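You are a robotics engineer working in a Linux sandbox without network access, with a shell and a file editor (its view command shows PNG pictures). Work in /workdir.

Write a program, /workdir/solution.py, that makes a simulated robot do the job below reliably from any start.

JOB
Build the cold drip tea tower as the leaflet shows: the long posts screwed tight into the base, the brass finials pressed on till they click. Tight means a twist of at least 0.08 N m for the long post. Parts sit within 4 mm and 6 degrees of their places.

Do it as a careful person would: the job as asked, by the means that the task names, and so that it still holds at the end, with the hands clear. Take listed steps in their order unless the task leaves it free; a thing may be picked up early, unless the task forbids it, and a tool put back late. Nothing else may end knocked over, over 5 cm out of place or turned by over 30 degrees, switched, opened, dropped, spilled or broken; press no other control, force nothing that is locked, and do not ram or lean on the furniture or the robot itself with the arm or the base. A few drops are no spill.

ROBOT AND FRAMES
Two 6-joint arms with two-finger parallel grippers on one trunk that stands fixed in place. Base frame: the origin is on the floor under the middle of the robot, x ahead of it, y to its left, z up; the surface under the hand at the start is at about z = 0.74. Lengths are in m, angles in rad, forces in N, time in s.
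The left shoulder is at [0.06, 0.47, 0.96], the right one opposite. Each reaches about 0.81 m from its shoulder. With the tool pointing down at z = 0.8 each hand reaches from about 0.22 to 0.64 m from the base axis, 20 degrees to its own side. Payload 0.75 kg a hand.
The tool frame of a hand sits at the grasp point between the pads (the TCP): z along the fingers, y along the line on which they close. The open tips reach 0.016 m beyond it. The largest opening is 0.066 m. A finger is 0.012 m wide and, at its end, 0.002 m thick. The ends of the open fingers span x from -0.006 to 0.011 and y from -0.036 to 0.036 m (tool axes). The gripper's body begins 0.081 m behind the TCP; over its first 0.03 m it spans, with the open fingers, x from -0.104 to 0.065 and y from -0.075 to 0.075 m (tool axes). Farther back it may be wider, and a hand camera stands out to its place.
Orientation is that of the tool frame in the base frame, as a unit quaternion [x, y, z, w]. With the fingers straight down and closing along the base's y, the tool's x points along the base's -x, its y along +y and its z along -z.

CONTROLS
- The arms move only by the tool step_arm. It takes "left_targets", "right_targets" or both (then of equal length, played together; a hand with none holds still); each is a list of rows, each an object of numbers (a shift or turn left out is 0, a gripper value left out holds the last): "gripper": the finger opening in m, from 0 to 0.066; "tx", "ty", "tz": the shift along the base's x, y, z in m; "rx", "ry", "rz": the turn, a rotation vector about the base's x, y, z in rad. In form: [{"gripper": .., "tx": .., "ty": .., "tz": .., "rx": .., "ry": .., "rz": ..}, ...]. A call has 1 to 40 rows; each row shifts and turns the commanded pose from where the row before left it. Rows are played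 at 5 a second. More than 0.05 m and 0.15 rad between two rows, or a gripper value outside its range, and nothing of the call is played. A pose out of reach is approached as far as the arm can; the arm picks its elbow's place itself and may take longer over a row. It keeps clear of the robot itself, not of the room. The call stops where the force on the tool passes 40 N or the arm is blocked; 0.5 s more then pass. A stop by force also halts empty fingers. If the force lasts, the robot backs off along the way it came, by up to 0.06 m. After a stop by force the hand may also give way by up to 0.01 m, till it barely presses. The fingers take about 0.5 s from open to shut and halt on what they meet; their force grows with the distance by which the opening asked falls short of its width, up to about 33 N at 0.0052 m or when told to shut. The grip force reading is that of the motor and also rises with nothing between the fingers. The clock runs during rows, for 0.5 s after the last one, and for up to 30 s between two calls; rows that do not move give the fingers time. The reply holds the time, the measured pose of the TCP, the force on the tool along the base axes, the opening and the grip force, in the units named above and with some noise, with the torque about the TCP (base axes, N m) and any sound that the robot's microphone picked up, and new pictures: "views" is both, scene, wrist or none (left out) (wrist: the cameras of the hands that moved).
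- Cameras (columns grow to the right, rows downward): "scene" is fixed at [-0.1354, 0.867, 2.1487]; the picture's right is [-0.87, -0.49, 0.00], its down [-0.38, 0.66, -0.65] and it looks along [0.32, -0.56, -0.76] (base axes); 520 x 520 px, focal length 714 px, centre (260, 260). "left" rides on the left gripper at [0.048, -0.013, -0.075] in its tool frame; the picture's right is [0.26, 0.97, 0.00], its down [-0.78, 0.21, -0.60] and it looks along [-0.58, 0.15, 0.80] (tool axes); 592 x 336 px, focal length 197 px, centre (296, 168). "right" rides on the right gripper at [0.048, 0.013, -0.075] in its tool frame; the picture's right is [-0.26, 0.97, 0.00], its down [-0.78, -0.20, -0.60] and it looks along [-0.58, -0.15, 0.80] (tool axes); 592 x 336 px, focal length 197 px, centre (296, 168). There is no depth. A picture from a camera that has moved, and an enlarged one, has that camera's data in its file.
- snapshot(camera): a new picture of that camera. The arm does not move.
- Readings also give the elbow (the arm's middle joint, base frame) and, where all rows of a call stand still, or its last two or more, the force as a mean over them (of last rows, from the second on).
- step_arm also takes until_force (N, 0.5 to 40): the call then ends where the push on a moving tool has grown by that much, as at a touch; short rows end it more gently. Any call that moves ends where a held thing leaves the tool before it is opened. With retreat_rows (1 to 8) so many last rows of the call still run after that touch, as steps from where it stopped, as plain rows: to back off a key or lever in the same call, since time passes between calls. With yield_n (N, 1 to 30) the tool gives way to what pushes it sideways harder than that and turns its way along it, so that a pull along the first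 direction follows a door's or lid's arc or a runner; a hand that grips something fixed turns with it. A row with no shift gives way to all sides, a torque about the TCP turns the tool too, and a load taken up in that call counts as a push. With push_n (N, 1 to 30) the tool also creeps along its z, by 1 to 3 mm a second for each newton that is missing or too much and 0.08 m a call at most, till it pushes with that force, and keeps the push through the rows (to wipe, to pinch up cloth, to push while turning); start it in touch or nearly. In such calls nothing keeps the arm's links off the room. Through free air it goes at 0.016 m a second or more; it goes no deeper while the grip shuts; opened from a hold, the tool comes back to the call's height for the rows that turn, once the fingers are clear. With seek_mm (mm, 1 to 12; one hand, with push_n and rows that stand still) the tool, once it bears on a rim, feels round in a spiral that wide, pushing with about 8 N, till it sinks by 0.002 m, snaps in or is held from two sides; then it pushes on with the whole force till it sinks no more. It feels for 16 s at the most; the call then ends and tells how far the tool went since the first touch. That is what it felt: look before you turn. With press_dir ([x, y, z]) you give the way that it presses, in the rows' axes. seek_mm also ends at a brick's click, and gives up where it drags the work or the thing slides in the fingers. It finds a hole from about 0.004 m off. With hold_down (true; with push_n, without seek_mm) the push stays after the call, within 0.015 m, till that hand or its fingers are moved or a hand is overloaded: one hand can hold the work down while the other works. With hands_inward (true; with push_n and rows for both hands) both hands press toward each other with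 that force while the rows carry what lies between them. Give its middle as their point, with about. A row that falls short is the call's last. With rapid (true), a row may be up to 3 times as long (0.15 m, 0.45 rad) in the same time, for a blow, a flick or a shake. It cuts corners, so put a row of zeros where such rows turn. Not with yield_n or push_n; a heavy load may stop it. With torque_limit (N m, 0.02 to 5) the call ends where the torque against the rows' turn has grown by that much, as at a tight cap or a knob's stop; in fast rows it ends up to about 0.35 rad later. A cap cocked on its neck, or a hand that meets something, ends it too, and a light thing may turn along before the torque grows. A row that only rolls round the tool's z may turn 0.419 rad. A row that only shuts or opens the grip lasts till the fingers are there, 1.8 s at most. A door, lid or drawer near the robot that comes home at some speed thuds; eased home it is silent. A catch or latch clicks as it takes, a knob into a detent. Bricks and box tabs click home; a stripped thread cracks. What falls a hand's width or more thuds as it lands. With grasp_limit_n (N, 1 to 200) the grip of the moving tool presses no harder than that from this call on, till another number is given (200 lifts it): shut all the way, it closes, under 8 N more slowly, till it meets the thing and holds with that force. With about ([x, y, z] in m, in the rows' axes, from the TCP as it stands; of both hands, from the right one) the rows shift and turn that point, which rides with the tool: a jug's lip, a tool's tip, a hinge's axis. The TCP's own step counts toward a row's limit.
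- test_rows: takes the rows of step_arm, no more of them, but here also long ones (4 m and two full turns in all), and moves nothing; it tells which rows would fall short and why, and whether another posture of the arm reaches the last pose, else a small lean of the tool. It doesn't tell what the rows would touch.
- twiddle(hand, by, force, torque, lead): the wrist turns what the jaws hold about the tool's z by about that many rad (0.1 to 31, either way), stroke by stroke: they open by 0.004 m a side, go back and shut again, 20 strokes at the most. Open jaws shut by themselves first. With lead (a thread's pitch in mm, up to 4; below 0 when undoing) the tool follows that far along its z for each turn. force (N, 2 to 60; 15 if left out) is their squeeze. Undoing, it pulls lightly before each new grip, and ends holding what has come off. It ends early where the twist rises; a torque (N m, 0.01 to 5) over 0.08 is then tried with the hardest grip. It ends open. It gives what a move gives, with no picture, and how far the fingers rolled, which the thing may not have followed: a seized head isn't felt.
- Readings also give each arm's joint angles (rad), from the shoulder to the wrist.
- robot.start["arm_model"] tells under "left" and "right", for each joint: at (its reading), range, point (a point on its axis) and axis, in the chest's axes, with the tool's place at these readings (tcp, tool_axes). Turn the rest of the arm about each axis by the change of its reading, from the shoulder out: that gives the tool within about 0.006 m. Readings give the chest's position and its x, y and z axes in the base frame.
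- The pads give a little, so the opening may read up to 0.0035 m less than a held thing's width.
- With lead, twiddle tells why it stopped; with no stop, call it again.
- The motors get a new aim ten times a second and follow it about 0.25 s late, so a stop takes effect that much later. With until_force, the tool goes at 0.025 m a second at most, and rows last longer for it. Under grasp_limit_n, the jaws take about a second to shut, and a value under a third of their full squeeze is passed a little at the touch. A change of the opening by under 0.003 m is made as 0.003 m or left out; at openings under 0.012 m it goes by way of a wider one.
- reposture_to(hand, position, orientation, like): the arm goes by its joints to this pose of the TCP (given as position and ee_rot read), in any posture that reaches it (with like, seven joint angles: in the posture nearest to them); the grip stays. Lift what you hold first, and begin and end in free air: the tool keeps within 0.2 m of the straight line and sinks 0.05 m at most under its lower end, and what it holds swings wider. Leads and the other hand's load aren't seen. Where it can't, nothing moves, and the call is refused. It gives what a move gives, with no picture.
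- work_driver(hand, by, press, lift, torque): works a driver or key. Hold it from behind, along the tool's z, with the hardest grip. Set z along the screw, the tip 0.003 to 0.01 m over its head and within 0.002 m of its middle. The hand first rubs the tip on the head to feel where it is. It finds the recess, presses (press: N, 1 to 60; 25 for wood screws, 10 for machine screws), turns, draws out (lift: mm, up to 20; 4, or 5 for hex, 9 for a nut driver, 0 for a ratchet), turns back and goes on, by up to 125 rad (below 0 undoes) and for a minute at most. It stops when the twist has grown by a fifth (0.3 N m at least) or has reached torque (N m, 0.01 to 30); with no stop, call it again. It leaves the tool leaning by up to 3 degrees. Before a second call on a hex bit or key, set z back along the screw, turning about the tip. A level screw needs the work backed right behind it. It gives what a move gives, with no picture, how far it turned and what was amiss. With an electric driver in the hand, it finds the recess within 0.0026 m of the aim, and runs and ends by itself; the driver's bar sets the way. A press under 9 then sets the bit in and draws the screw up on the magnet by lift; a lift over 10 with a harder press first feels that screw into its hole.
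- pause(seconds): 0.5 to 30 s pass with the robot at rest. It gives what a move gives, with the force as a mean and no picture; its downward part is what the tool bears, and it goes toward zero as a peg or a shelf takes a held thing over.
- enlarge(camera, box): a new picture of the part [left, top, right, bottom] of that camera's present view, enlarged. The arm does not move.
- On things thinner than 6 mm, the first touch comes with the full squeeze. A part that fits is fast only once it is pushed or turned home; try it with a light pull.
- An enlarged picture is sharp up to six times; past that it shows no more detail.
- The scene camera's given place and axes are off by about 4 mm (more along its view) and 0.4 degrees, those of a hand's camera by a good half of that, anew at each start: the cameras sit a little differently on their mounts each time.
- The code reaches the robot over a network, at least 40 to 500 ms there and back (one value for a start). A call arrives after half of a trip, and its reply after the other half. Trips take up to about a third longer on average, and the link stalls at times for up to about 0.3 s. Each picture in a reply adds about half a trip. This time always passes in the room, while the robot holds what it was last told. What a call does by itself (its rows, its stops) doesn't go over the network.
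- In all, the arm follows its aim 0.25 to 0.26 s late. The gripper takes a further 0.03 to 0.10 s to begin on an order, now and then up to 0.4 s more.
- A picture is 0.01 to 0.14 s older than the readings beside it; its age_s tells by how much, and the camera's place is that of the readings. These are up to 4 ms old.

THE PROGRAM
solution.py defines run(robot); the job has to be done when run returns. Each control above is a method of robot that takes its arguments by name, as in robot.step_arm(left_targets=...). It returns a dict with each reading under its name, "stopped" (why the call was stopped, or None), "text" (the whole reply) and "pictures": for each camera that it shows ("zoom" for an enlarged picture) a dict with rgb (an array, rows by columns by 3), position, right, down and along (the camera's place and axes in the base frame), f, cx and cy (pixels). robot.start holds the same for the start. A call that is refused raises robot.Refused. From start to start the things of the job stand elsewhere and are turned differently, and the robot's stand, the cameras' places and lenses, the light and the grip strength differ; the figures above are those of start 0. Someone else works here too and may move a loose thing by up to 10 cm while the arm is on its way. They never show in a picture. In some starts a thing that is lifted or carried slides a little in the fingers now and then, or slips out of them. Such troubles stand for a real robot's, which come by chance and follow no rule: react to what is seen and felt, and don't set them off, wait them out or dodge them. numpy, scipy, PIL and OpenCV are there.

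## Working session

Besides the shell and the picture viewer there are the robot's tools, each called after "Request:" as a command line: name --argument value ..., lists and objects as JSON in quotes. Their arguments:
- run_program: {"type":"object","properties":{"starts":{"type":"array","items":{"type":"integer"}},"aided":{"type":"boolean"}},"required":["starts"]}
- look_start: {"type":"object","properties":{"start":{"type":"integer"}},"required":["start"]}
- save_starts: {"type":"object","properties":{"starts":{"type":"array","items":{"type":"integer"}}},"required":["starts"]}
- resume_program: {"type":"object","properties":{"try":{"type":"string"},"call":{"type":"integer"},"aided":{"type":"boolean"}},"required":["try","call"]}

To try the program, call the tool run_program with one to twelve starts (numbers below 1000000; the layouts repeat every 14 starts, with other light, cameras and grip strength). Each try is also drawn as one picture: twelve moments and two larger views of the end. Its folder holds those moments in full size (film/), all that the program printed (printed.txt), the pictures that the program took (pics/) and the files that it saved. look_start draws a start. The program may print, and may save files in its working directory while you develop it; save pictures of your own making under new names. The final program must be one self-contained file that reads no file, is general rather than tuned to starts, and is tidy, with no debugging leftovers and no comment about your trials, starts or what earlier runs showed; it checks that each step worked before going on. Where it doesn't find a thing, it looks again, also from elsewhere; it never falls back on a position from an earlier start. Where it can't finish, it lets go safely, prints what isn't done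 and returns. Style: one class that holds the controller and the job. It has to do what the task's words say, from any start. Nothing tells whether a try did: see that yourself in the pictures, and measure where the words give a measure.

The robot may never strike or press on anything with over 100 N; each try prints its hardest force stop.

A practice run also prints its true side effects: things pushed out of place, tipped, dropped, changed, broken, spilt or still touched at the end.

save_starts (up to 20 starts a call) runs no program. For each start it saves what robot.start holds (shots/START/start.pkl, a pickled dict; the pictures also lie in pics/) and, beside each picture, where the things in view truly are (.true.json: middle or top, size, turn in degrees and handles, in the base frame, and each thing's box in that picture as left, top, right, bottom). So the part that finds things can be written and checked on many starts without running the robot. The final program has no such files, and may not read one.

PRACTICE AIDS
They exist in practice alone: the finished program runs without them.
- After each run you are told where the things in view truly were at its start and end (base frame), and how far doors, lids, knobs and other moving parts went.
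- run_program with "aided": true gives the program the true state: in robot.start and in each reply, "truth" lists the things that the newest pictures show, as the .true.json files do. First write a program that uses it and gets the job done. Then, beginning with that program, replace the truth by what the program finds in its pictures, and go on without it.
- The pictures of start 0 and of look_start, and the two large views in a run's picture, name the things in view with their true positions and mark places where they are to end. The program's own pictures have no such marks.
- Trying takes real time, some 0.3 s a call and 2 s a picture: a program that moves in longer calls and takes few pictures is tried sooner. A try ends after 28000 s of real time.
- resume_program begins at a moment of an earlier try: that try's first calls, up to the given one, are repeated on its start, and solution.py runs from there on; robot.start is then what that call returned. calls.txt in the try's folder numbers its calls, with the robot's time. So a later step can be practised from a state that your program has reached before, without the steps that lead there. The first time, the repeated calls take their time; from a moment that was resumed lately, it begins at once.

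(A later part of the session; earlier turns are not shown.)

```bash
cd /workdir; cat dev/p1_shapes.py dev/p5_grasp.py
```

```text
# ---------------------------------------------------------------- drawings of the parts

BOARD = MM * np.array([185, 410, 10])
FIELD = BOARD[:2] + .07
GRID = .004
TABLE = .74
RAISED = {"shelf": .012, "long post": .007}
FALLEN = {"globe": 1.15}
GLASSWARE = ("flask", "glass", "globe")
# The share of its outline that has to show for an opaque part, and for glassware, to count as found.
FOUND = (.6, .45)
KIT = {"base": 1, "shelf": 2, "short post": 3, "long post": 3, "glass": 1, "globe": 1, "flask": 1, "lid": 1, "finial": 3}
OUTLINE, FACE, FOOT, LIP = range(4)
# The lip of a glass looks dark only from this elevation on.
STEEP = .3
DARK, LIGHT = 1, -1
HOLES = 66 * MM * heading(np.arange(3) * 2 * np.pi / 3)


def rim(r, z, side=1, cap=1, mode=OUTLINE, shade=0, centre=(0, 0, 0)):
    """Samples of a circular edge between a wall (side 1 outer, -1 inner) and a flat face (cap 1 up, -1 down).

    It counts where it is an OUTLINE, wherever the flat FACE shows, as the FOOT of a wall, or as a LIP seen from above.
    shade tells if the material is DARK or LIGHT against what lies beyond the edge.
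    """
    n = int(np.clip(2 * r, 14, 100))
    out = heading(np.arange(n) * 2 * np.pi / n)
    return np.c_[centre + MM * (r * out + z * UP), out, np.tile([side, cap, mode, shade], (n, 1))]


def wall(r0, z0, r1, z1, shade=0):
    """Samples of the outline of a cylinder or cone: radius, height, slope and shade."""
    n = int(np.clip(np.hypot(r1 - r0, z1 - z0) / 2, 2, 50))
    t = (np.arange(n) + .5) / n
    return np.c_[MM * (r0 + t * (r1 - r0)), MM * (z0 + t * (z1 - z0)), np.tile([(r1 - r0) / (z1 - z0), shade], (n, 1))]


def filling(solids):
    """Balls (x, y, z, radius) that line the solids."""
    balls = []
    for outer, bottom, top, *_ in solids:
        size = min(outer, 12, max((top - bottom) / 2, 8))
        for z in np.linspace(min(bottom + size, (bottom + top) / 2), max(top - size, (bottom + top) / 2), int((top - bottom) / 18) + 1):
            for r in np.arange(outer - size, max(outer - 60, -1), -24):
                n = int(r / 3.5) + 1
                balls += [(*(r * out[:2]), z, size) for out in heading(np.arange(n) * 2 * np.pi / n)]
    return MM * np.array(balls)


def drawing(rims, walls, opaque, clear=()):
    """The opaque and the clear solids are tubes: outer radius, bottom, top and inner radius."""
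    solids = [(*solid, 0)[:4] for solid in (*opaque, *clear)]
    return Record(rims=np.vstack(rims + [np.zeros((0, 10))]), walls=np.vstack(walls + [np.zeros((0, 4))]),
                  solids=MM * np.array(solids), opaque=len(opaque), balls=filling(solids),
                  height=MM * max(s[2] for s in solids), radius=MM * max(s[0] for s in solids))


def post_drawing(foot, shoulder, top, rims=(), walls=(), solids=()):
    return drawing([rim(9.4, shoulder), rim(9.4, foot, cap=-1), rim(3.4, top), *rims],
                   [wall(9.4, foot + 2, 9.4, shoulder - 1), wall(4.9, shoulder + 2, 4.9, top - 4), *walls],
                   [(9.4, foot, shoulder), (4.9, shoulder, top - 3), (3.4, shoulder, top), *solids])


def dark_lip(outer, inner, z):
    return [rim(outer, z, mode=LIP, shade=DARK), rim(inner, z, side=-1, mode=LIP, shade=DARK)]


DRAWINGS = {
    "base": drawing([rim(82, 17.5, shade=DARK), rim(46, 22, mode=FACE, shade=LIGHT), rim(42, 22, side=-1, mode=FACE, shade=LIGHT)]
                    + [rim(4.35, 18, side=-1, mode=FACE, shade=LIGHT, centre=c) for c in HOLES],
                    [], [(82, 0, 18), (46, 18, 22, 42)]),
    "shelf": drawing([rim(82, 10, shade=DARK), rim(82, 0, cap=-1, shade=DARK), rim(28.2, 10, side=-1, shade=DARK)]
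                     + [rim(5.5, 10, side=-1, mode=FACE, centre=c) for c in HOLES], [], [(82, 0, 10, 28.2)]),
    "long post": post_drawing(9, 134, 158, walls=[wall(3.9, 1.5, 3.9, 8)], solids=[(3.9, 0, 9)]),
    "short post": post_drawing(0, 85, 105, [rim(9.4, 15, mode=FOOT)]),
    "flask": drawing(dark_lip(24, 21.2, 90), [], [],
                     [(40, 0, 30), (34, 30, 42), (28, 42, 54), (23, 54, 62), (21, 62, 78), (24, 78, 90)]),
    "globe": drawing(dark_lip(24, 21.2, 126) + [rim(34, 40, mode=FACE), rim(34, 36, cap=-1), rim(25.5, 26.5, cap=-1)],
                     [wall(2, 1, 4.5, 7)],
                     [(2.5, 0, 4), (5, 4, 27), (25.5, 27, 36), (33.5, 36, 44), (38, 44, 51), (43, 51, 58), (46, 58, 84),
                      (39, 84, 94), (29, 94, 104), (24, 104, 126, 21.2)]),
    "glass": drawing([rim(32.5, 34), rim(32.5, 30, cap=-1), rim(23.8, 44, shade=DARK), rim(24, 1.5, cap=-1, shade=DARK)]
                     + dark_lip(27, 24.5, 72), [wall(24, 3, 24, 43, shade=DARK)], [(24, 2, 44), (32.5, 30, 34, 27)], [(27, 0, 72)]),
    "lid": drawing([rim(26, 13, shade=DARK), rim(26, 8, cap=-1), rim(20.4, 0, cap=-1), rim(7.8, 31, mode=FACE)],
                   [wall(8.4, 14, 9.9, 27)], [(20.4, 0, 8), (26, 8, 13), (8.3, 13, 22), (9.4, 22, 29), (7.8, 29, 31)]),
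    "finial": drawing([rim(10.5, 0, cap=-1), rim(6.7, 0, side=-1, cap=-1, mode=FACE), rim(10.5, 22.5)],
                      [wall(10.5, 1, 10.5, 12), wall(10.7, 13.8, 12, 17.3), wall(12, 17.7, 10.6, 22), wall(10, 22.9, 6, 25)],
                      [(10.5, 0, 22.5), (11.4, 16, 19.5), (7.5, 22, 24.4), (3, 24, 26)]),
    "rack": drawing([], [], [(21, 0, 15)]),
    "rail": drawing([], [], [(8, 0, 110)]),
    "peg": drawing([], [], [(6, 0, 16)]),
    "cup": drawing([rim(37, 37), rim(29, 37, side=-1, mode=FACE), rim(37, 0, cap=-1)], [wall(37, 2, 37, 35)], [(37, 0, 37, 29)]),
}
# What bears a part of the kit and stays on the board when that is taken.
BEARERS = {"shelf": [("rail", pose(MM * np.array([-55, y, 6]), about(1, np.pi / 2))) for y in (-39, 39)],
           "short post": [("peg", pose(np.zeros(3)))]}


def new_part(kind, frame=None):
    return Record(kind=kind, drawing=DRAWINGS[kind], frame=frame, lost=frame is None, seated=False, seen=0, match=0.0,
                  safe_at=np.zeros(3), bearers=BEARERS.get(kind, []))


def resting(size, spots, tilt=0.0, azimuth=0.0):
    """The frames of a part whose middle is over the spots as it rests there, tilted toward that azimuth."""
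    axes = about(2, azimuth) @ about(1, tilt)
    radius, low, high = size.solids.T[:3]
    depth = np.max(radius * np.sin(tilt) - (np.array([low, high]) - size.height / 2) * np.cos(tilt))
    return pose(spots + depth * UP - size.height / 2 * axes[..., 2], axes)


def handling(grips, width, spare, squeeze, rise, offset=0, skew=0, lip=-np.inf):
    """The ways to hold a part: tool frames in its frame, by way and azimuth, and how much each way is disliked.

    A grip is a height at which the part is that wide, and how far toward the fingertips it is held there; the first is best.
    The part comes in from rise above its seat. offset moves the grip off the axis; skew centres a tilted finger in a hole.
    Clear glass shows only to a camera that is above its lip.
    """
    ways = [(*grip, tilt, roll, side) for grip in grips for tilt in TILTS for roll in (0, np.pi) for side in {offset, -offset}]
    height, depth, tilt, roll, side = np.array(ways).T[:, :, None]
    axes = tool_axes(AZIMUTHS, tilt, roll)
    pad = np.stack([3.5 + skew * tilt * np.cos(roll), side, depth], -1)
    tools = pose(MM * (height[..., None] * UP - (axes @ pad[..., None])[..., 0]), axes)
    blind = np.clip((lip + 20 - apply(tools, LENS[None])[..., 0, 2] / MM) / 5, 0, 6)
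    dislike = 1.5 * (roll > 0) + .025 * np.abs(height - height[0]) + .5 * (depth - depth[0]) + 2 * np.maximum(tilt - .8, 0)
    return Record(tools=tools, width=MM * width, opening=min(MM * (width + spare), OPEN), squeeze=squeeze, rise=MM * rise,
                  dislike=dislike + blind)


HANDLING = {
    "long post": handling([(68, 6), (85, 6), (105, 6), (95, 11)], 18.8, 16, 200, 35),
    "short post": handling([(55, 6), (70, 6), (65, 11)], 18.8, 16, 200, 40),
    "shelf": handling([(5, 8), (11, 8)], 55, 12, 200, 50, offset=53.5, skew=8),
    "flask": handling([(76, 8), (82, 8), (88, 8)], 44, 16, 20, 170, lip=90),
    "glass": handling([(55, 3), (62, 3)], 54, 12, 20, 60),
    "globe": handling([(117, 6)], 48, 18, 25, 60, lip=126),
    "finial": handling([(16, 10), (7, 10)], 23, 14, 200, 35),
    "lid": handling([(25.5, 10)], 19, 16, 15, 35),
}

# The leaflet's steps: the part, the height of its seat over the board, how deep it enters and if it goes on a post.
LEAFLET = [("long post", 14, 4, True), ("flask", 18, 4, False), ("shelf", 143, 24, False), ("glass", 123, 30, False),
           ("short post", 153, 14, True), ("shelf", 238, 20, False), ("finial", 248, 10, True),
           ("globe", 212, 10, False), ("lid", 330, 8, False)]
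THREAD = Record(length=5 * MM, angle=23.5, caught=2.5)



    # ------------------------------------------------------------ choosing a grasp

    def site_costs(self, arm, part, frame, rise, back=APPROACH, beside=None):
        """How awkward it is to hold the part at that frame in each way, to come and go, and to raise it.

        beside gives the joints of the other arm, if that has to stay near.
        """
        how, stand_in = HANDLING[part.kind], Record(drawing=part.drawing, frame=frame)
        tools = frame @ how.tools.reshape(-1, 4, 4)
        stations = [(backed(tools, k * back), how.opening) for k in ((0, .4, 1) if back else (0,))]
        stations += [(shifted(tools, up * UP), how.width) for up in np.arange(rise, 0, -.045)]
        q = inverse(arm, np.array([frames for frames, _ in stations]))
        room = margin(arm, q).min(0)
        costs = np.where(room > 0, .08 / (np.maximum(room, 0) + .04), np.inf)
        costs += dread(arm, q[0])

        def gaps_at(joints, opening):
            centres, radii = arm_balls(arm, joints, opening)
            gaps = self.room_gaps(centres, radii, [part])
            if opening == how.opening:
                gaps = np.minimum(gaps, gap_to(stand_in, centres, radii))
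            gap = np.minimum(2 * gaps[:, :FINGER_BALLS].min(1), gaps[:, FINGER_BALLS:].min(1))
            return gap if beside is None else np.minimum(gap, self.arm_gaps(arm, centres, radii, beside) - .005)

        for k, (_, opening) in enumerate(stations):
            alive = np.isfinite(costs)
            gap = in_batches(lambda some: gaps_at(some, opening), q[k, alive])
            costs[alive] += np.where(gap > .003, np.maximum(.015 / np.maximum(gap, .003) - 1, 0) / (1 + k), np.inf)
        return costs.reshape(how.tools.shape[:2])

    def site(self, part, frame, rise):
        """Costs and wrist angles by arm, way, turn of the part that makes no difference to it, and remaining azimuth."""
        how, period = HANDLING[part.kind], len(AZIMUTHS) // 3 if part.kind == "shelf" else 1
        costs = np.array([self.site_costs(arm, part, frame, rise) + how.dislike / 2 for arm in self.arms])
        costs = costs.reshape(2, -1, len(AZIMUTHS) // period, period)
        wrists = np.array([inverse(arm, frame @ how.tools)[..., [3, 5]] for arm in self.arms], np.float32)
        return Record(frame=frame, costs=costs, wrists=wrists.reshape(*costs.shape, 2), period=period)

    def leg(self, part, start, end):
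        """The easiest grasp that takes the part from one site to another without wringing the wrist."""
        rough = start.costs.min(2) + end.costs.min(2)
        hand, way, phase = np.unravel_index(np.argsort(rough, None)[:20], rough.shape)
        wring = np.abs(start.wrists[hand, way, :, phase][:, :, None] - end.wrists[hand, way, :, phase][:, None]).max(-1)
        costs = start.costs[hand, way, :, phase][:, :, None] + end.costs[hand, way, :, phase][:, None]
        costs += .05 * wring + (2 if part.kind in GLASSWARE else .3) * np.maximum(wring - 1.6, 0)
        best, first, last = np.unravel_index(costs.argmin(), costs.shape)
        return Record(arm=self.arms[hand[best]], part=part, cost=costs.min(), origin=start.frame, goal=end.frame, final=True,
                      tool=HANDLING[part.kind].tools[way[best], first * start.period + phase[best]],
                      choice=(hand[best], way[best], first, phase[best]),
                      spin=pose(np.zeros(3), about(2, AZIMUTHS[(last - first) * start.period])))

    def respin(self, grasp, step):
        """Chooses anew how the held part is to be turned in its seat."""
        site, (hand, way, first, phase) = self.site(grasp.part, self.seat_of(step), HANDLING[step.kind].rise), grasp.choice
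        costs = site.costs[hand, way, :, phase] + .5 * np.abs(site.wrists[hand, way, :, phase] - grasp.arm.joints[[3, 5]]).max(-1)
        if np.isfinite(costs.min()):
            grasp.spin = pose(np.zeros(3), about(2, AZIMUTHS[(costs.argmin() - first) * site.period]))

    def free_spots(self, part, count):
        """Places on the board with room round them, within easy reach of the arms."""
        spots = self.board + lattice(.02, BOARD[0] - .045, BOARD[1] - .045, 0)
        room = np.min([norm((spots - middle(other))[:, :2]) - footprint(other) - .03 * other.seated
                       for other in self.around(part)], 0) - part.drawing.radius
        reaches = np.array([norm((spots - arm.shoulder)[:, :2]) for arm in self.arms])
        merit = np.minimum(room, .06) - .3 * np.maximum(reaches.min(0) - .5, 0) - .3 * np.maximum(reaches.max(0) - .62, 0)
        chosen = []
        for k in np.argsort(-merit):
            if room[k] > .02 and len(chosen) < count and all(norm(spots[k] - spot) > .05 for spot in chosen):
                chosen.append(spots[k])
        return chosen

    def stopovers(self, part):
        """Sites where the part can be set down to be gripped anew."""
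        spots = self.free_spots(part, 10)
        frames = [pose(spot) for spot in spots if part.kind not in ("long post", "shelf", "globe")]
        if part.kind == "globe":
            frames = [shifted(cup.frame, .001 * UP) for cup in self.fixtures if cup.kind == "cup"]
        elif lean(part.frame) > 1:
            frames += [frame for spot in spots[:3] for frame in resting(part.drawing, spot, np.pi / 2, AZIMUTHS[::3])]
        return [self.site(part, frame, LIFT) for frame in frames]

    def relays(self, part, start, end, stops):
        """The first legs of ways that lead over one or two of the stops; each costs as much as its whole way."""
        onward = np.array([self.leg(part, stop, end).cost for stop in stops])
        grasps = [self.leg(part, start, stop) for stop in stops]
        for grasp, stop, direct in zip(grasps, stops, onward):
            further = min(self.leg(part, stop, other).cost + rest for other, rest in zip(stops, onward))
            grasp.cost, grasp.final = grasp.cost + STOPOVER + min(direct, STOPOVER + further), False
        return grasps

    def choose_grasp(self, part, step):
        """The first leg of the easiest way of the part to the step's seat."""
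        start, end = self.site(part, part.frame, LIFT), self.site(part, self.seat_of(step), HANDLING[part.kind].rise)
        grasps = [self.leg(part, start, end)]
        if grasps[0].cost > 2 * STOPOVER and np.isfinite(start.costs).any():
            grasps += self.relays(part, start, end, self.stopovers(part))
        return min(grasps, key=lambda grasp: grasp.cost)

    def choose_rescue(self, part):
        """The grasp that moves the part away if the growing tower would shut it in, or None."""
        step = [step for step in self.steps if step.kind == part.kind][-1]
        start, fixtures = self.site(part, part.frame, LIFT), self.fixtures
        ghost = Record(**{**vars(self.base), "drawing": drawing([], [], [(82, 0, step.height / MM)])})
        self.fixtures = fixtures + [ghost]
        shut_in = self.site(part, part.frame, LIFT).costs.min() > start.costs.min() + STOPOVER
        stops = self.stopovers(part) if shut_in else []
        self.fixtures = fixtures
        if stops:
            end = self.site(part, self.seat_of(step), HANDLING[part.kind].rise)
            grasp = min(self.relays(part, start, end, stops), key=lambda grasp: grasp.cost)
            return grasp if np.isfinite(grasp.cost) else None
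        return None

    def choose_bearing(self, arm, post):
        """The tool frame in which the shut fingers best bear on the base, well away from the post, and its cost."""
        spots = apply(self.base.frame, np.vstack([r * heading(AZIMUTHS[::2]) + .018 * UP for r in (.012, .028, .06, .072)]))
        axes = tool_axes(AZIMUTHS[:, None], TILTS[TILTS < 1][::2]).reshape(-1, 3, 3)
        tools = pose(spots[:, None] - axes @ FINGERTIP, axes).reshape(-1, 4, 4)
        busy = place(post.frame) + .05 * unit(self.other(arm).shoulder - place(post.frame))

        def joints(some):
            return inverse(arm, np.array([some, backed(some, APPROACH)]))

        def costs_of(some):
            centres, radii = arm_balls(arm, joints(some), 0)
            gaps = self.room_gaps(centres, radii, [self.base])
            gaps[..., FINGER_BALLS:] = np.minimum(gaps, gap_to(self.base, centres, radii))[..., FINGER_BALLS:]
            apart = (norm((centres[0] - busy)[..., :2]) - radii).min(-1)
            return .02 / np.clip(gaps.min((0, 2)), .001, .02) + .2 / np.maximum(apart, .01)

        room = margin(arm, joints(tools)).min(0)
        tools, room = tools[room > 0], room[room > 0]
        costs = .04 / (room + .04) + in_batches(costs_of, tools) + tools[:, 2, 2]
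        costs += 20 * norm((apply(tools, FINGERTIP[None])[:, 0] - place(self.base.frame))[:, :2])
        return tools[costs.argmin()], costs.min()

    def choose_turning(self, part):
        """The hand and the way to hold the standing post that make for long, easy strokes, while the other holds the base."""
        how, frame, choices = HANDLING[part.kind], pose(place(part.frame)), []
        for arm in self.arms:
            bearing, effort = self.choose_bearing(self.other(arm), part)
            beside = inverse(self.other(arm), bearing)
            costs = worst = self.site_costs(arm, part, frame, 0, 0, beside) + how.dislike
            entries = self.site_costs(arm, part, frame, 0, APPROACH, beside)
            for steps in range(1, 19):
                worst = np.maximum(worst, np.roll(costs, -steps, 1))
                easiest = np.min([np.roll(entries, -k, 1) for k in range(steps + 1)], 0)
                total = worst + .3 * easiest + 40 / steps + .5 * effort
                way, low = np.unravel_index(total.argmin(), total.shape)
                entry = np.roll(entries[way], -low)[:steps + 1].argmin()
                choices.append(Record(cost=total.min(), arm=arm, part=part, tool=how.tools[way, low], bearing=bearing,
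                                      entry=AZIMUTHS[entry], sweep=AZIMUTHS[steps]))
        return min(choices, key=lambda choice: choice.cost)
```

```bash
cd /workdir; cat dev/p3_ctl.py dev/dbg.py
```

```text
class Setback(Exception):
    """A step did not work out."""


class TowerBuilder:
    """Controls both arms and builds the tower."""

    def __init__(self, robot):
        self.robot = robot
        self.now = robot.start
        chest = np.array(self.now["chest position"])
        self.arms = [make_arm(name, self.now["arm_model"][name], chest) for name in HANDS]
        self.left, self.right = self.arms
        self.clicks = 0
        self.take_in(self.now)
        for arm in self.arms:
            arm.command = arm.joints
            arm.lens = np.linalg.inv(forward(arm, arm.joints)[0]) @ picture_frame(self.now["pictures"][arm.name])
        self.optics = {name: make_view(picture, None) for name, picture in self.now["pictures"].items()}
        self.scene = Record(name="scene", frame=picture_frame(self.now["pictures"]["scene"]), doubt=.005)
        self.parts = [new_part(kind) for kind, count in KIT.items() for _ in range(count)]
        self.base, self.fixtures = self.parts[0], []
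        self.base.seated, self.tower_shows, self.home = True, True, None
        self.board, self.leaflet = np.array([.47, 0, TABLE + BOARD[2]]), .225
        self.steps = [Record(kind=kind, height=height * MM, entry=entry * MM, offset=offset, part=None, turned=0, done=False)
                      for kind, height, entry, on_post in LEAFLET for offset in (HOLES if on_post else [np.zeros(3)])]
        self.chance = np.random.default_rng(0)

    # ------------------------------------------------------------ talking to the robot

    def call(self, control, **arguments):
        try:
            reply = getattr(self.robot, control)(**arguments)
        except self.robot.Refused as refusal:
            raise Setback(f"{control} was refused: {refusal}") from refusal
        self.clicks += any(sound in str(reply.get("heard")) for sound in ("snap", "click"))
        if "left_position" in reply:
            self.take_in(reply)
        return reply

    def take_in(self, reply):
        self.now = reply
        for arm in self.arms:
            arm.joints = joints_read(arm, reply)
            arm.width = reply[arm.name + "_width"]
            arm.force = np.array(reply[arm.name + "_contact_force"])
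            arm.frame = true_frame(arm, arm.joints)
            if arm.held:
                arm.held.frame = arm.frame @ arm.hold

    def other(self, arm):
        return self.right if arm is self.left else self.left

    # ------------------------------------------------------------ moving

    def send(self, arm, commands, opening=None, **options):
        """Plays joint commands, one a row; the opening is set in the first row."""
        frames = forward(arm, np.vstack([arm.command, commands]))[0]
        rows = []
        for start, goal in zip(frames, frames[1:]):
            twist = twist_between(start, goal)
            pieces = int(max(norm(twist[:3]) / .048, norm(twist[3:]) / .145)) + 1
            rows += [dict(zip(("tx", "ty", "tz", "rx", "ry", "rz"), (twist / pieces).tolist())) for _ in range(pieces)]
        if opening is not None:
            rows[0]["gripper"] = arm.opening = float(opening)
        arm.command = np.array(commands[-1])
        for k in range(0, len(rows), 40):
            reply = self.call("step_arm", **{arm.name + "_targets": rows[k:k + 40]}, **options)
            if reply["stopped"]:
                for each in self.arms:
                    each.command = each.joints
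                raise Setback(f"the {arm.name} arm was {reply['stopped']}")

    def follow(self, arm, path, wait=0, learn=True, **options):
        """Drives the joints along a path of readings, leading each by as much as its friction holds it back."""
        start = at = arm.joints
        command, way, commands = arm.command, np.zeros(6), []
        for q in path:
            moves = np.abs(q - at) > .001
            way, at = np.where(moves, np.sign(q - at), way), np.where(moves, q, at)
            command = np.where(way != 0, q - arm.sag + way * arm.play, command)
            commands.append(command)
        self.send(arm, [arm.command] * wait + commands + [command], **options)
        if learn:
            self.learn_sag(arm, way * (np.abs(arm.joints - start) > .003), .6)

    def learn_sag(self, arm, way, trust):
        """Updates the sag from where the joints have come to rest after sliding this way."""
        lag = arm.joints - arm.command
        arm.sag = np.where(way != 0, arm.sag + trust * (lag + way * arm.play - arm.sag), arm.sag)
        arm.sag = np.clip(arm.sag, lag - arm.play - .002, lag + arm.play + .002)

    def line(self, arm, start, goal, step=.02):
        """Joint readings, one a row, along the straight way between two frames."""
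        twist = twist_between(start, goal)
        rows = int(max(norm(twist[:3]) / step, norm(twist[3:]) / (5 * step))) + 1
        return inverse(arm, between(start, goal, np.arange(1, rows + 1) / rows))

    def glide(self, arm, goal, step=.01, **options):
        self.follow(arm, self.line(arm, arm.frame, goal, step), **options)

    def nudge(self, arm, point, shift, step=.004, learn=True, **options):
        """Shifts a point that rides with the tool. The command does not turn, so the arm moves at its finest."""
        start, aim = arm.joints, forward(arm, arm.command)[0]
        lag = start - arm.command
        low, high = np.minimum(arm.sag - arm.play, lag) - lag, np.maximum(arm.sag + arm.play, lag) - lag
        to_joints = np.linalg.inv(jacobian(arm, arm.command))[:, :3]
        to_point = jacobian(arm, start + misreading(arm, start), point - arm.errors[6:9])[:3]
        rows, move, moves = int(norm(shift) / step) + 1, np.zeros(3), []
        for k in range(1, rows + 1):
            for _ in range(80):
                slide = np.clip(0, to_joints @ move + low, to_joints @ move + high)
                move = move + .5 * (shift * k / rows - to_point @ slide)
            moves.append(move)
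        self.send(arm, solve(arm, shifted(aim, np.array(moves + [move]))), **options)
        if learn:
            went = arm.joints - start
            self.learn_sag(arm, np.sign(went) * (np.abs(went) > .002) * (went * slide > 0), .7)

    def settle(self, arm, goal, within, tries=2):
        """Nudges the tool till it is that near the goal."""
        for _ in range(tries):
            if norm(goal - place(arm.frame)) > within:
                self.nudge(arm, place(arm.frame), goal - place(arm.frame))

    def swing(self, arm, way, pace):
        """Moves the joints straight from waypoint to waypoint, starting and ending softly."""
        path = [arm.joints[None]]
        for q in way:
            start = path[-1][-1]
            rows = int(np.abs((q - start) * [1.5, 1.5, 1.5, 1, 1, .8]).max() / pace * 1.3) + 2
            t = np.arange(1, rows + 1)[:, None] / rows
            path.append(start + (t - .1 * np.sin(2 * np.pi * t)) * (q - start))
        self.follow(arm, np.vstack(path[1:]), learn=False)

    def resync(self, arm, goal):
        """Ends a move at these joints by an absolute command, if the robot takes it, since relative rows drift."""
        q = goal - SAG
        frame = forward(arm, q)[0]
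        with suppress(Setback):
            self.call("reposture_to", hand=arm.name, position=place(frame).tolist(),
                      orientation=Rotation.from_matrix(frame[:3, :3]).as_quat().tolist(),
                      like=np.insert(arm.sign * q, 2, 0).tolist())
            arm.command, arm.sag = q, SAG.copy()

    def grip(self, arm, opening, **options):
        self.send(arm, [arm.command], opening=opening, **options)

    # ------------------------------------------------------------ looking

    def camera_of(self, arm):
        return Record(name=arm.name, frame=camera_frame(arm, arm.joints), arm=arm, joints=arm.joints, doubt=.0015)

    def shoot(self, camera, centre=None, half=None):
        """A new picture, enlarged round the ball of that centre and half size if one is given."""
        whole = self.optics[camera.name]
        whole.camera = camera
        if centre is None:
            picture = self.call("snapshot", camera=camera.name)["pictures"][camera.name]
        else:
            uv, depth = project(whole, centre)
            extent = whole.size * np.clip(half * whole.f / max(depth, .01) / whole.size[1], 1 / 12, .5)
            uv = np.clip(uv, extent, whole.size - extent)
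            picture = self.call("enlarge", camera=camera.name, box=np.r_[uv - extent, uv + extent].tolist())["pictures"]["zoom"]
        view = make_view(picture, camera)
        self.mask_robot(view, centre)
        return view

    def mask_robot(self, view, subject=None):
        """Marks where the arms cover the picture; what lies behind the subject covers nothing of it."""
        eye = place(view.camera.frame)
        corners = np.vstack([lattice(1, 1, 1, 1)[:13], lattice(1, 1, 1, 1)[14:]])
        for arm in self.arms:
            centres, radii = arm_balls(arm, arm.joints, arm.width)
            if arm.name == view.camera.name:
                for sign in (1, -1):
                    hide(view, apply(arm.frame, finger_corners(arm.width, sign)))
                continue
            for centre, radius in zip(centres, radii):
                if subject is None or norm(centre - eye) - radius < norm(subject - eye) + .02:
                    hide(view, centre + (radius + .002) * unit(corners))

    def carried(self, part):
        return any(part is arm.held for arm in self.arms)

import pickle, time, traceback, resource
from PIL import Image
np.set_printoptions(precision=1,suppress=True,linewidth=200)
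def L(*a):
    with open('log.txt','a') as f: print(*a,file=f)
def overlay(view,parts,others=()):
    im=view.rgb.clip(0,255).astype(np.uint8).copy()
    cs,_=cv2.findContours(view.hidden,cv2.RETR_LIST,cv2.CHAIN_APPROX_NONE); cv2.drawContours(im,cs,-1,(0,200,255),1)
    for p in parts:
        e=outline(view,p,[o for o in (*parts,*others) if o is not p])
        for u in project(view,e.points)[0]: im[int(u[1]),int(u[0])]=(0,0,255); im[int(u[1])-1,int(u[0])]=(0,255,0)
    return im
def mkpart(kind,p,R=np.eye(3),sure=True):
    x=new_part(kind,pose(p,R)); x.seated=kind=="base"; return x
def kit(B):
    B=np.array([B[0],B[1],.75]); P=[mkpart('base',B)]+[mkpart('shelf',B+o) for o in ([-.095,.205,.012],[.085,.305,.012])]
    for y in (-.15,-.22,-.29): P+=[mkpart('long post',B+[.13,y,.007]),mkpart('short post',B+[.035,y,0])]
    return P
KIND={'tea flask':'flask','leaf glass':'glass','water globe':'globe','globe lid':'lid','brass finial':'finial','ring shelf':'shelf','tower base':'base','long post':'long post','short post':'short post'}
ARM0=pickle.load(open('/workdir/shots/0/start.pkl','rb'))['arm_model']
class Dev(TowerBuilder):
    npic=0
    def __init__(s,robot):
        s.log=[]; super().__init__(robot)
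    def call(s,control,**kw):
        try: r=s.raw=super().call(control,**kw)
        except Setback as e: L('!  refused',s.ncall0+len(s.log),e); raise
        s.log.append((control,kw,{k:v for k,v in r.items() if k!='pictures'},[(a.joints,a.command,a.sag.copy()) for a in s.arms]))
        if 'text' in r:
            extra=[l for l in r['text'].split('\n') if not l.startswith(('t:','left_','right_','chest','left joints','right joints')) and 'has an f' not in l and l.strip() and l.strip()!='taken']
            extra=[l for l in extra if not l.startswith('stops so far')]
            if extra or r.get('stopped'): L('  [%d %s]'%(s.ncall0+len(s.log),control),r.get('stopped'),extra)
        return r
    def show(s,arm,tag='',goal=None):
        e='' if goal is None else twist_between(goal,arm.frame)*1e3
        print('%d t%.0f'%(len(s.log),s.now['t']),tag,place(arm.frame)*1e3,e,'lag',(arm.joints-arm.command)*1e3,'F',arm.force,'w%.1f'%(arm.width*1e3),s.now[arm.name+'_finger_force'])
    def pic(s,view,parts=None,tag=''):
        s.npic+=1; Image.fromarray(overlay(view,s.parts if parts is None else parts)).save('d%04d_%03d_%s%s.png'%(s.ncall0+len(s.log),s.npic,view.camera.name,tag))
    def shoot(s,*a,**k):
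        s.last=super().shoot(*a,**k); return s.last
    def tshow(s,part,tag=''):
        t=s.truth(part.kind,middle(part)); L('   truth',tag,part.kind,t,'est mid',middle(part)*1e3,'z0 %.1f'%(place(part.frame)[2]*1e3),'lean',part.frame[:2,2]*1e3)
    def trace(s,arm,p,m):
        if getattr(s,'lasttrace',None)==(len(s.log),len(m)): return
        s.lasttrace=(len(s.log),len(m))
        L('   %d t%.0f'%(s.ncall0+len(s.log),s.now['t']),p.kind,p.seen,'%.2f'%p.match,m*1e3,'F',arm.force,'w%.1f'%(arm.width*1e3))
    def observe(s,*a,**k):
        s.views=super().observe(*a,**k); s.seenparts=[Record(**vars(p)) for p in s.parts if p.seated or s.carried(p)]; return s.views
    def pics(s,tag=''):
        for v in s.views: s.pic(v,s.seenparts,tag)
    def dump(s,name='state.pkl'):
        pickle.dump(dict(arms=s.arms,parts=s.parts,scene=s.scene,log=s.log),open(name,'wb'))
    ncall0=0
    def ckpt(s,tag=''):
        n=s.ncall0+len(s.log); d={k:v for k,v in s.__dict__.items() if k not in('robot','raw','log','now','views','last','seenparts')}
        for v in d['optics'].values(): v.rgb=None; v.slopes={}; v.hidden=None
        pickle.dump(d,open('ck_%d.pkl'%n,'wb')); L('CKPT',n,tag,'t',s.now['t'])
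    @classmethod
    def resume(cls,robot,path):
        s=cls.__new__(cls); s.__dict__.update(pickle.load(open(path,'rb'))); s.robot=robot; s.log=[]; s.ncall0=int(path.split('_')[-1][:-4]); s.npic=0
        if not hasattr(s.scene,'doubt'): s.scene.doubt=0
        if not hasattr(s,'tower_shows'): s.tower_shows=True
        for a in s.arms:
            if not hasattr(a,'bias'): a.bias=np.zeros(3)
            if not hasattr(a,'mishaps'): a.mishaps=[]
            a.play=make_arm(a.name,ARM0[a.name],np.array([0,0,.96])).play
        s.fixtures=[f for f in s.fixtures if f.kind!='stand']+[new_part(k,shifted(m,place(f.frame))) for f in s.fixtures if f.kind=='stand' for k,m in BEARERS['shelf']]
        for p in s.parts+getattr(s,'fixtures',[]):
            if not hasattr(p,'bearers'): p.bearers=BEARERS.get(p.kind,[])
            p.drawing=DRAWINGS[p.kind]
            if not hasattr(p,'safe_at'): p.safe_at=np.zeros(3)
            if not hasattr(p,'seated'): p.seated=p.kind=='base'
        s.take_in(robot.start if 'left_position' in robot.start else s.call('pause',seconds=.5)); return s
    def truth(s,kind,near=None,cam='scene'):
        T=[t for t in s.call('snapshot',camera=cam).get('truth',[]) if KIND.get(t['name'])==kind]
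        if near is not None: T=sorted(T,key=lambda t:norm(np.array(t['centre'])-near))[:1]
        return [(t['centre'],t['yaw'],t['tilt'],t['foot_top_z']) for t in T]
    def true_parts(s,things):
        for t in things:
            k=KIND.get(t['name'])
            if k in ('flask','glass','globe','lid','finial'):
                c=np.array(t['centre']); p=np.array([c[0],c[1],t['foot_top_z'][0]])
                if not any(o.kind==k and norm(place(o.frame)-p)<.02 for o in s.parts): s.parts.append(mkpart(k,p,sure=False))
    def get(s,kind,i=0): return [p for p in s.parts if p.kind==kind][i]
    def devworld(s,B):
        s.base=s.parts[0]; s.home=pose([*B,.75]); s.B=np.array([*B,.768]); s.board=np.array([*B,.75]); s.leaflet=.225; s.chance=np.random.default_rng(0)
        s.fixtures=[mkpart('rack',s.board+[.13,y,0]) for y in np.linspace(-.13,-.31,7)]+[mkpart('cup',s.board+[-.085,-.35,0])]
    def plan(s,step):
        t=time.process_time(); g=super().plan(step); T=g.part.frame@g.tool; T2=g.goal@g.spin@g.tool
        L('== plan',step.kind,':',g.part.kind,place(g.part.frame)*1e3,g.arm.name,'cost %.1f tilt %.2f>%.2f'%(g.cost,np.arccos(-T[2,2]),np.arccos(-T2[2,2])),'cpu %.1f'%(time.process_time()-t),'t%.0f'%s.now['t'],'final' if g.final else place(g.goal)*1e3)
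        return g
    def advance(s,step):
        try: super().advance(step)
        except Setback as e:
            L('!! SETBACK',s.ncall0+len(s.log),'t%.0f'%s.now['t'],step.kind,e); s.nset=getattr(s,'nset',0)+1
            s.pic(s.last,[p for p in s.parts if p.frame is not None],'set')
            if hasattr(s,'views') and s.views[-1] is s.last: s.pics('set')
            if s.nset>MAXSET: raise RuntimeError('too many setbacks')
            raise
    def retrace(s,views,parts,reach):
        f=s.base.frame; super().retrace(views,parts,reach); L('   retrace',[(p.kind,p.seen,round(p.match,2)) for p in parts],twist_between(f,s.base.frame)[[0,1,5]]*1e3)
    def padinfo(s,arm,part):
        M=np.linalg.inv(arm.frame)@part.frame; a=M[:3,2]; p=place(M); n=unit(np.cross(a,[0,1,0])); n*=np.sign(n[2]); 
        return 'off %.1f y %.1f tilt %.2f w %.1f ff %.1f'%((p-[.0035,0,0])@n*1e3,(p-a*(p@a))[1]*1e3,np.arccos(-arm.frame[2,2]),arm.width*1e3,s.now[arm.name+'_finger_force'])
    def stroke(s,way,dip):
        z=way.arm.frame[2,3]; super().stroke(way,dip); o=s.other(way.arm); L('      stroke %.2f'%way.sweep,s.padinfo(way.arm,way.part),'Tz',s.now[way.arm.name+'_torque'][2],'F',way.arm.force,'holder',o.force)
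    def aim(s,arm,step,watcher):
        m=super().aim(arm,step,watcher); s.pics('aim'+step.kind.replace(' ','')); return m
    def sits(s,step,hands):
        m=super().sits(step,hands); s.pics('conf'+step.kind.replace(' ',''))
        if not m: L('!  does not sit',s.ncall0+len(s.log))
        return m
    def search(s,views):
        lost=s.lost(); L('!  search',s.ncall0+len(s.log),'t%.0f'%s.now['t'],[p.kind for p in lost]); super().search(views)
        if s.now['t']>200 and len(lost)<5:
            for p in lost: L('   found' if not p.lost else '   LOST',p.kind,None if p.frame is None else (middle(p)*1e3,p.frame[:3,2]*1e3),s.ncall0+len(s.log),'t%.0f'%s.now['t'])
    def carry_out(s,step):
        if step.done: return True
        ok=super().carry_out(step)
        if ok: s.tshow(step.part); s.tshow(s.base)
        s.ckpt('%s %s cpu %.0f wall %.0f mem %d'%(step.kind,ok,time.process_time(),time.time()-T0,resource.getrusage(0).ru_maxrss/1024)); return ok and not (STOP and STOP(s,step))
    def prepare(s):
        if s.ncall0: return
        super().prepare()
        for p in s.parts+s.fixtures:
            if p.frame is None: L('  lost',p.kind)
            elif p.kind!='rack': L('  ',p.kind,middle(p)*1e3,'lean %.0f'%np.degrees(lean(p.frame)),p.seen,'%.2f'%p.match)
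        s.ckpt('prepared cpu %.0f wall %.0f'%(time.process_time(),time.time()-T0))
T0=time.time(); MAXSET=14; STOP=None
def go(b):
    try: b.build()
    except Exception:
        L(traceback.format_exc()[-1500:]); print(traceback.format_exc()[-150:]); b.ckpt('fail')
    pickle.dump([(c,k,{a:v for a,v in r.items() if a not in('truth','arm_model')},j) for c,k,r,j in b.log],open('calls.pkl','wb'))
```

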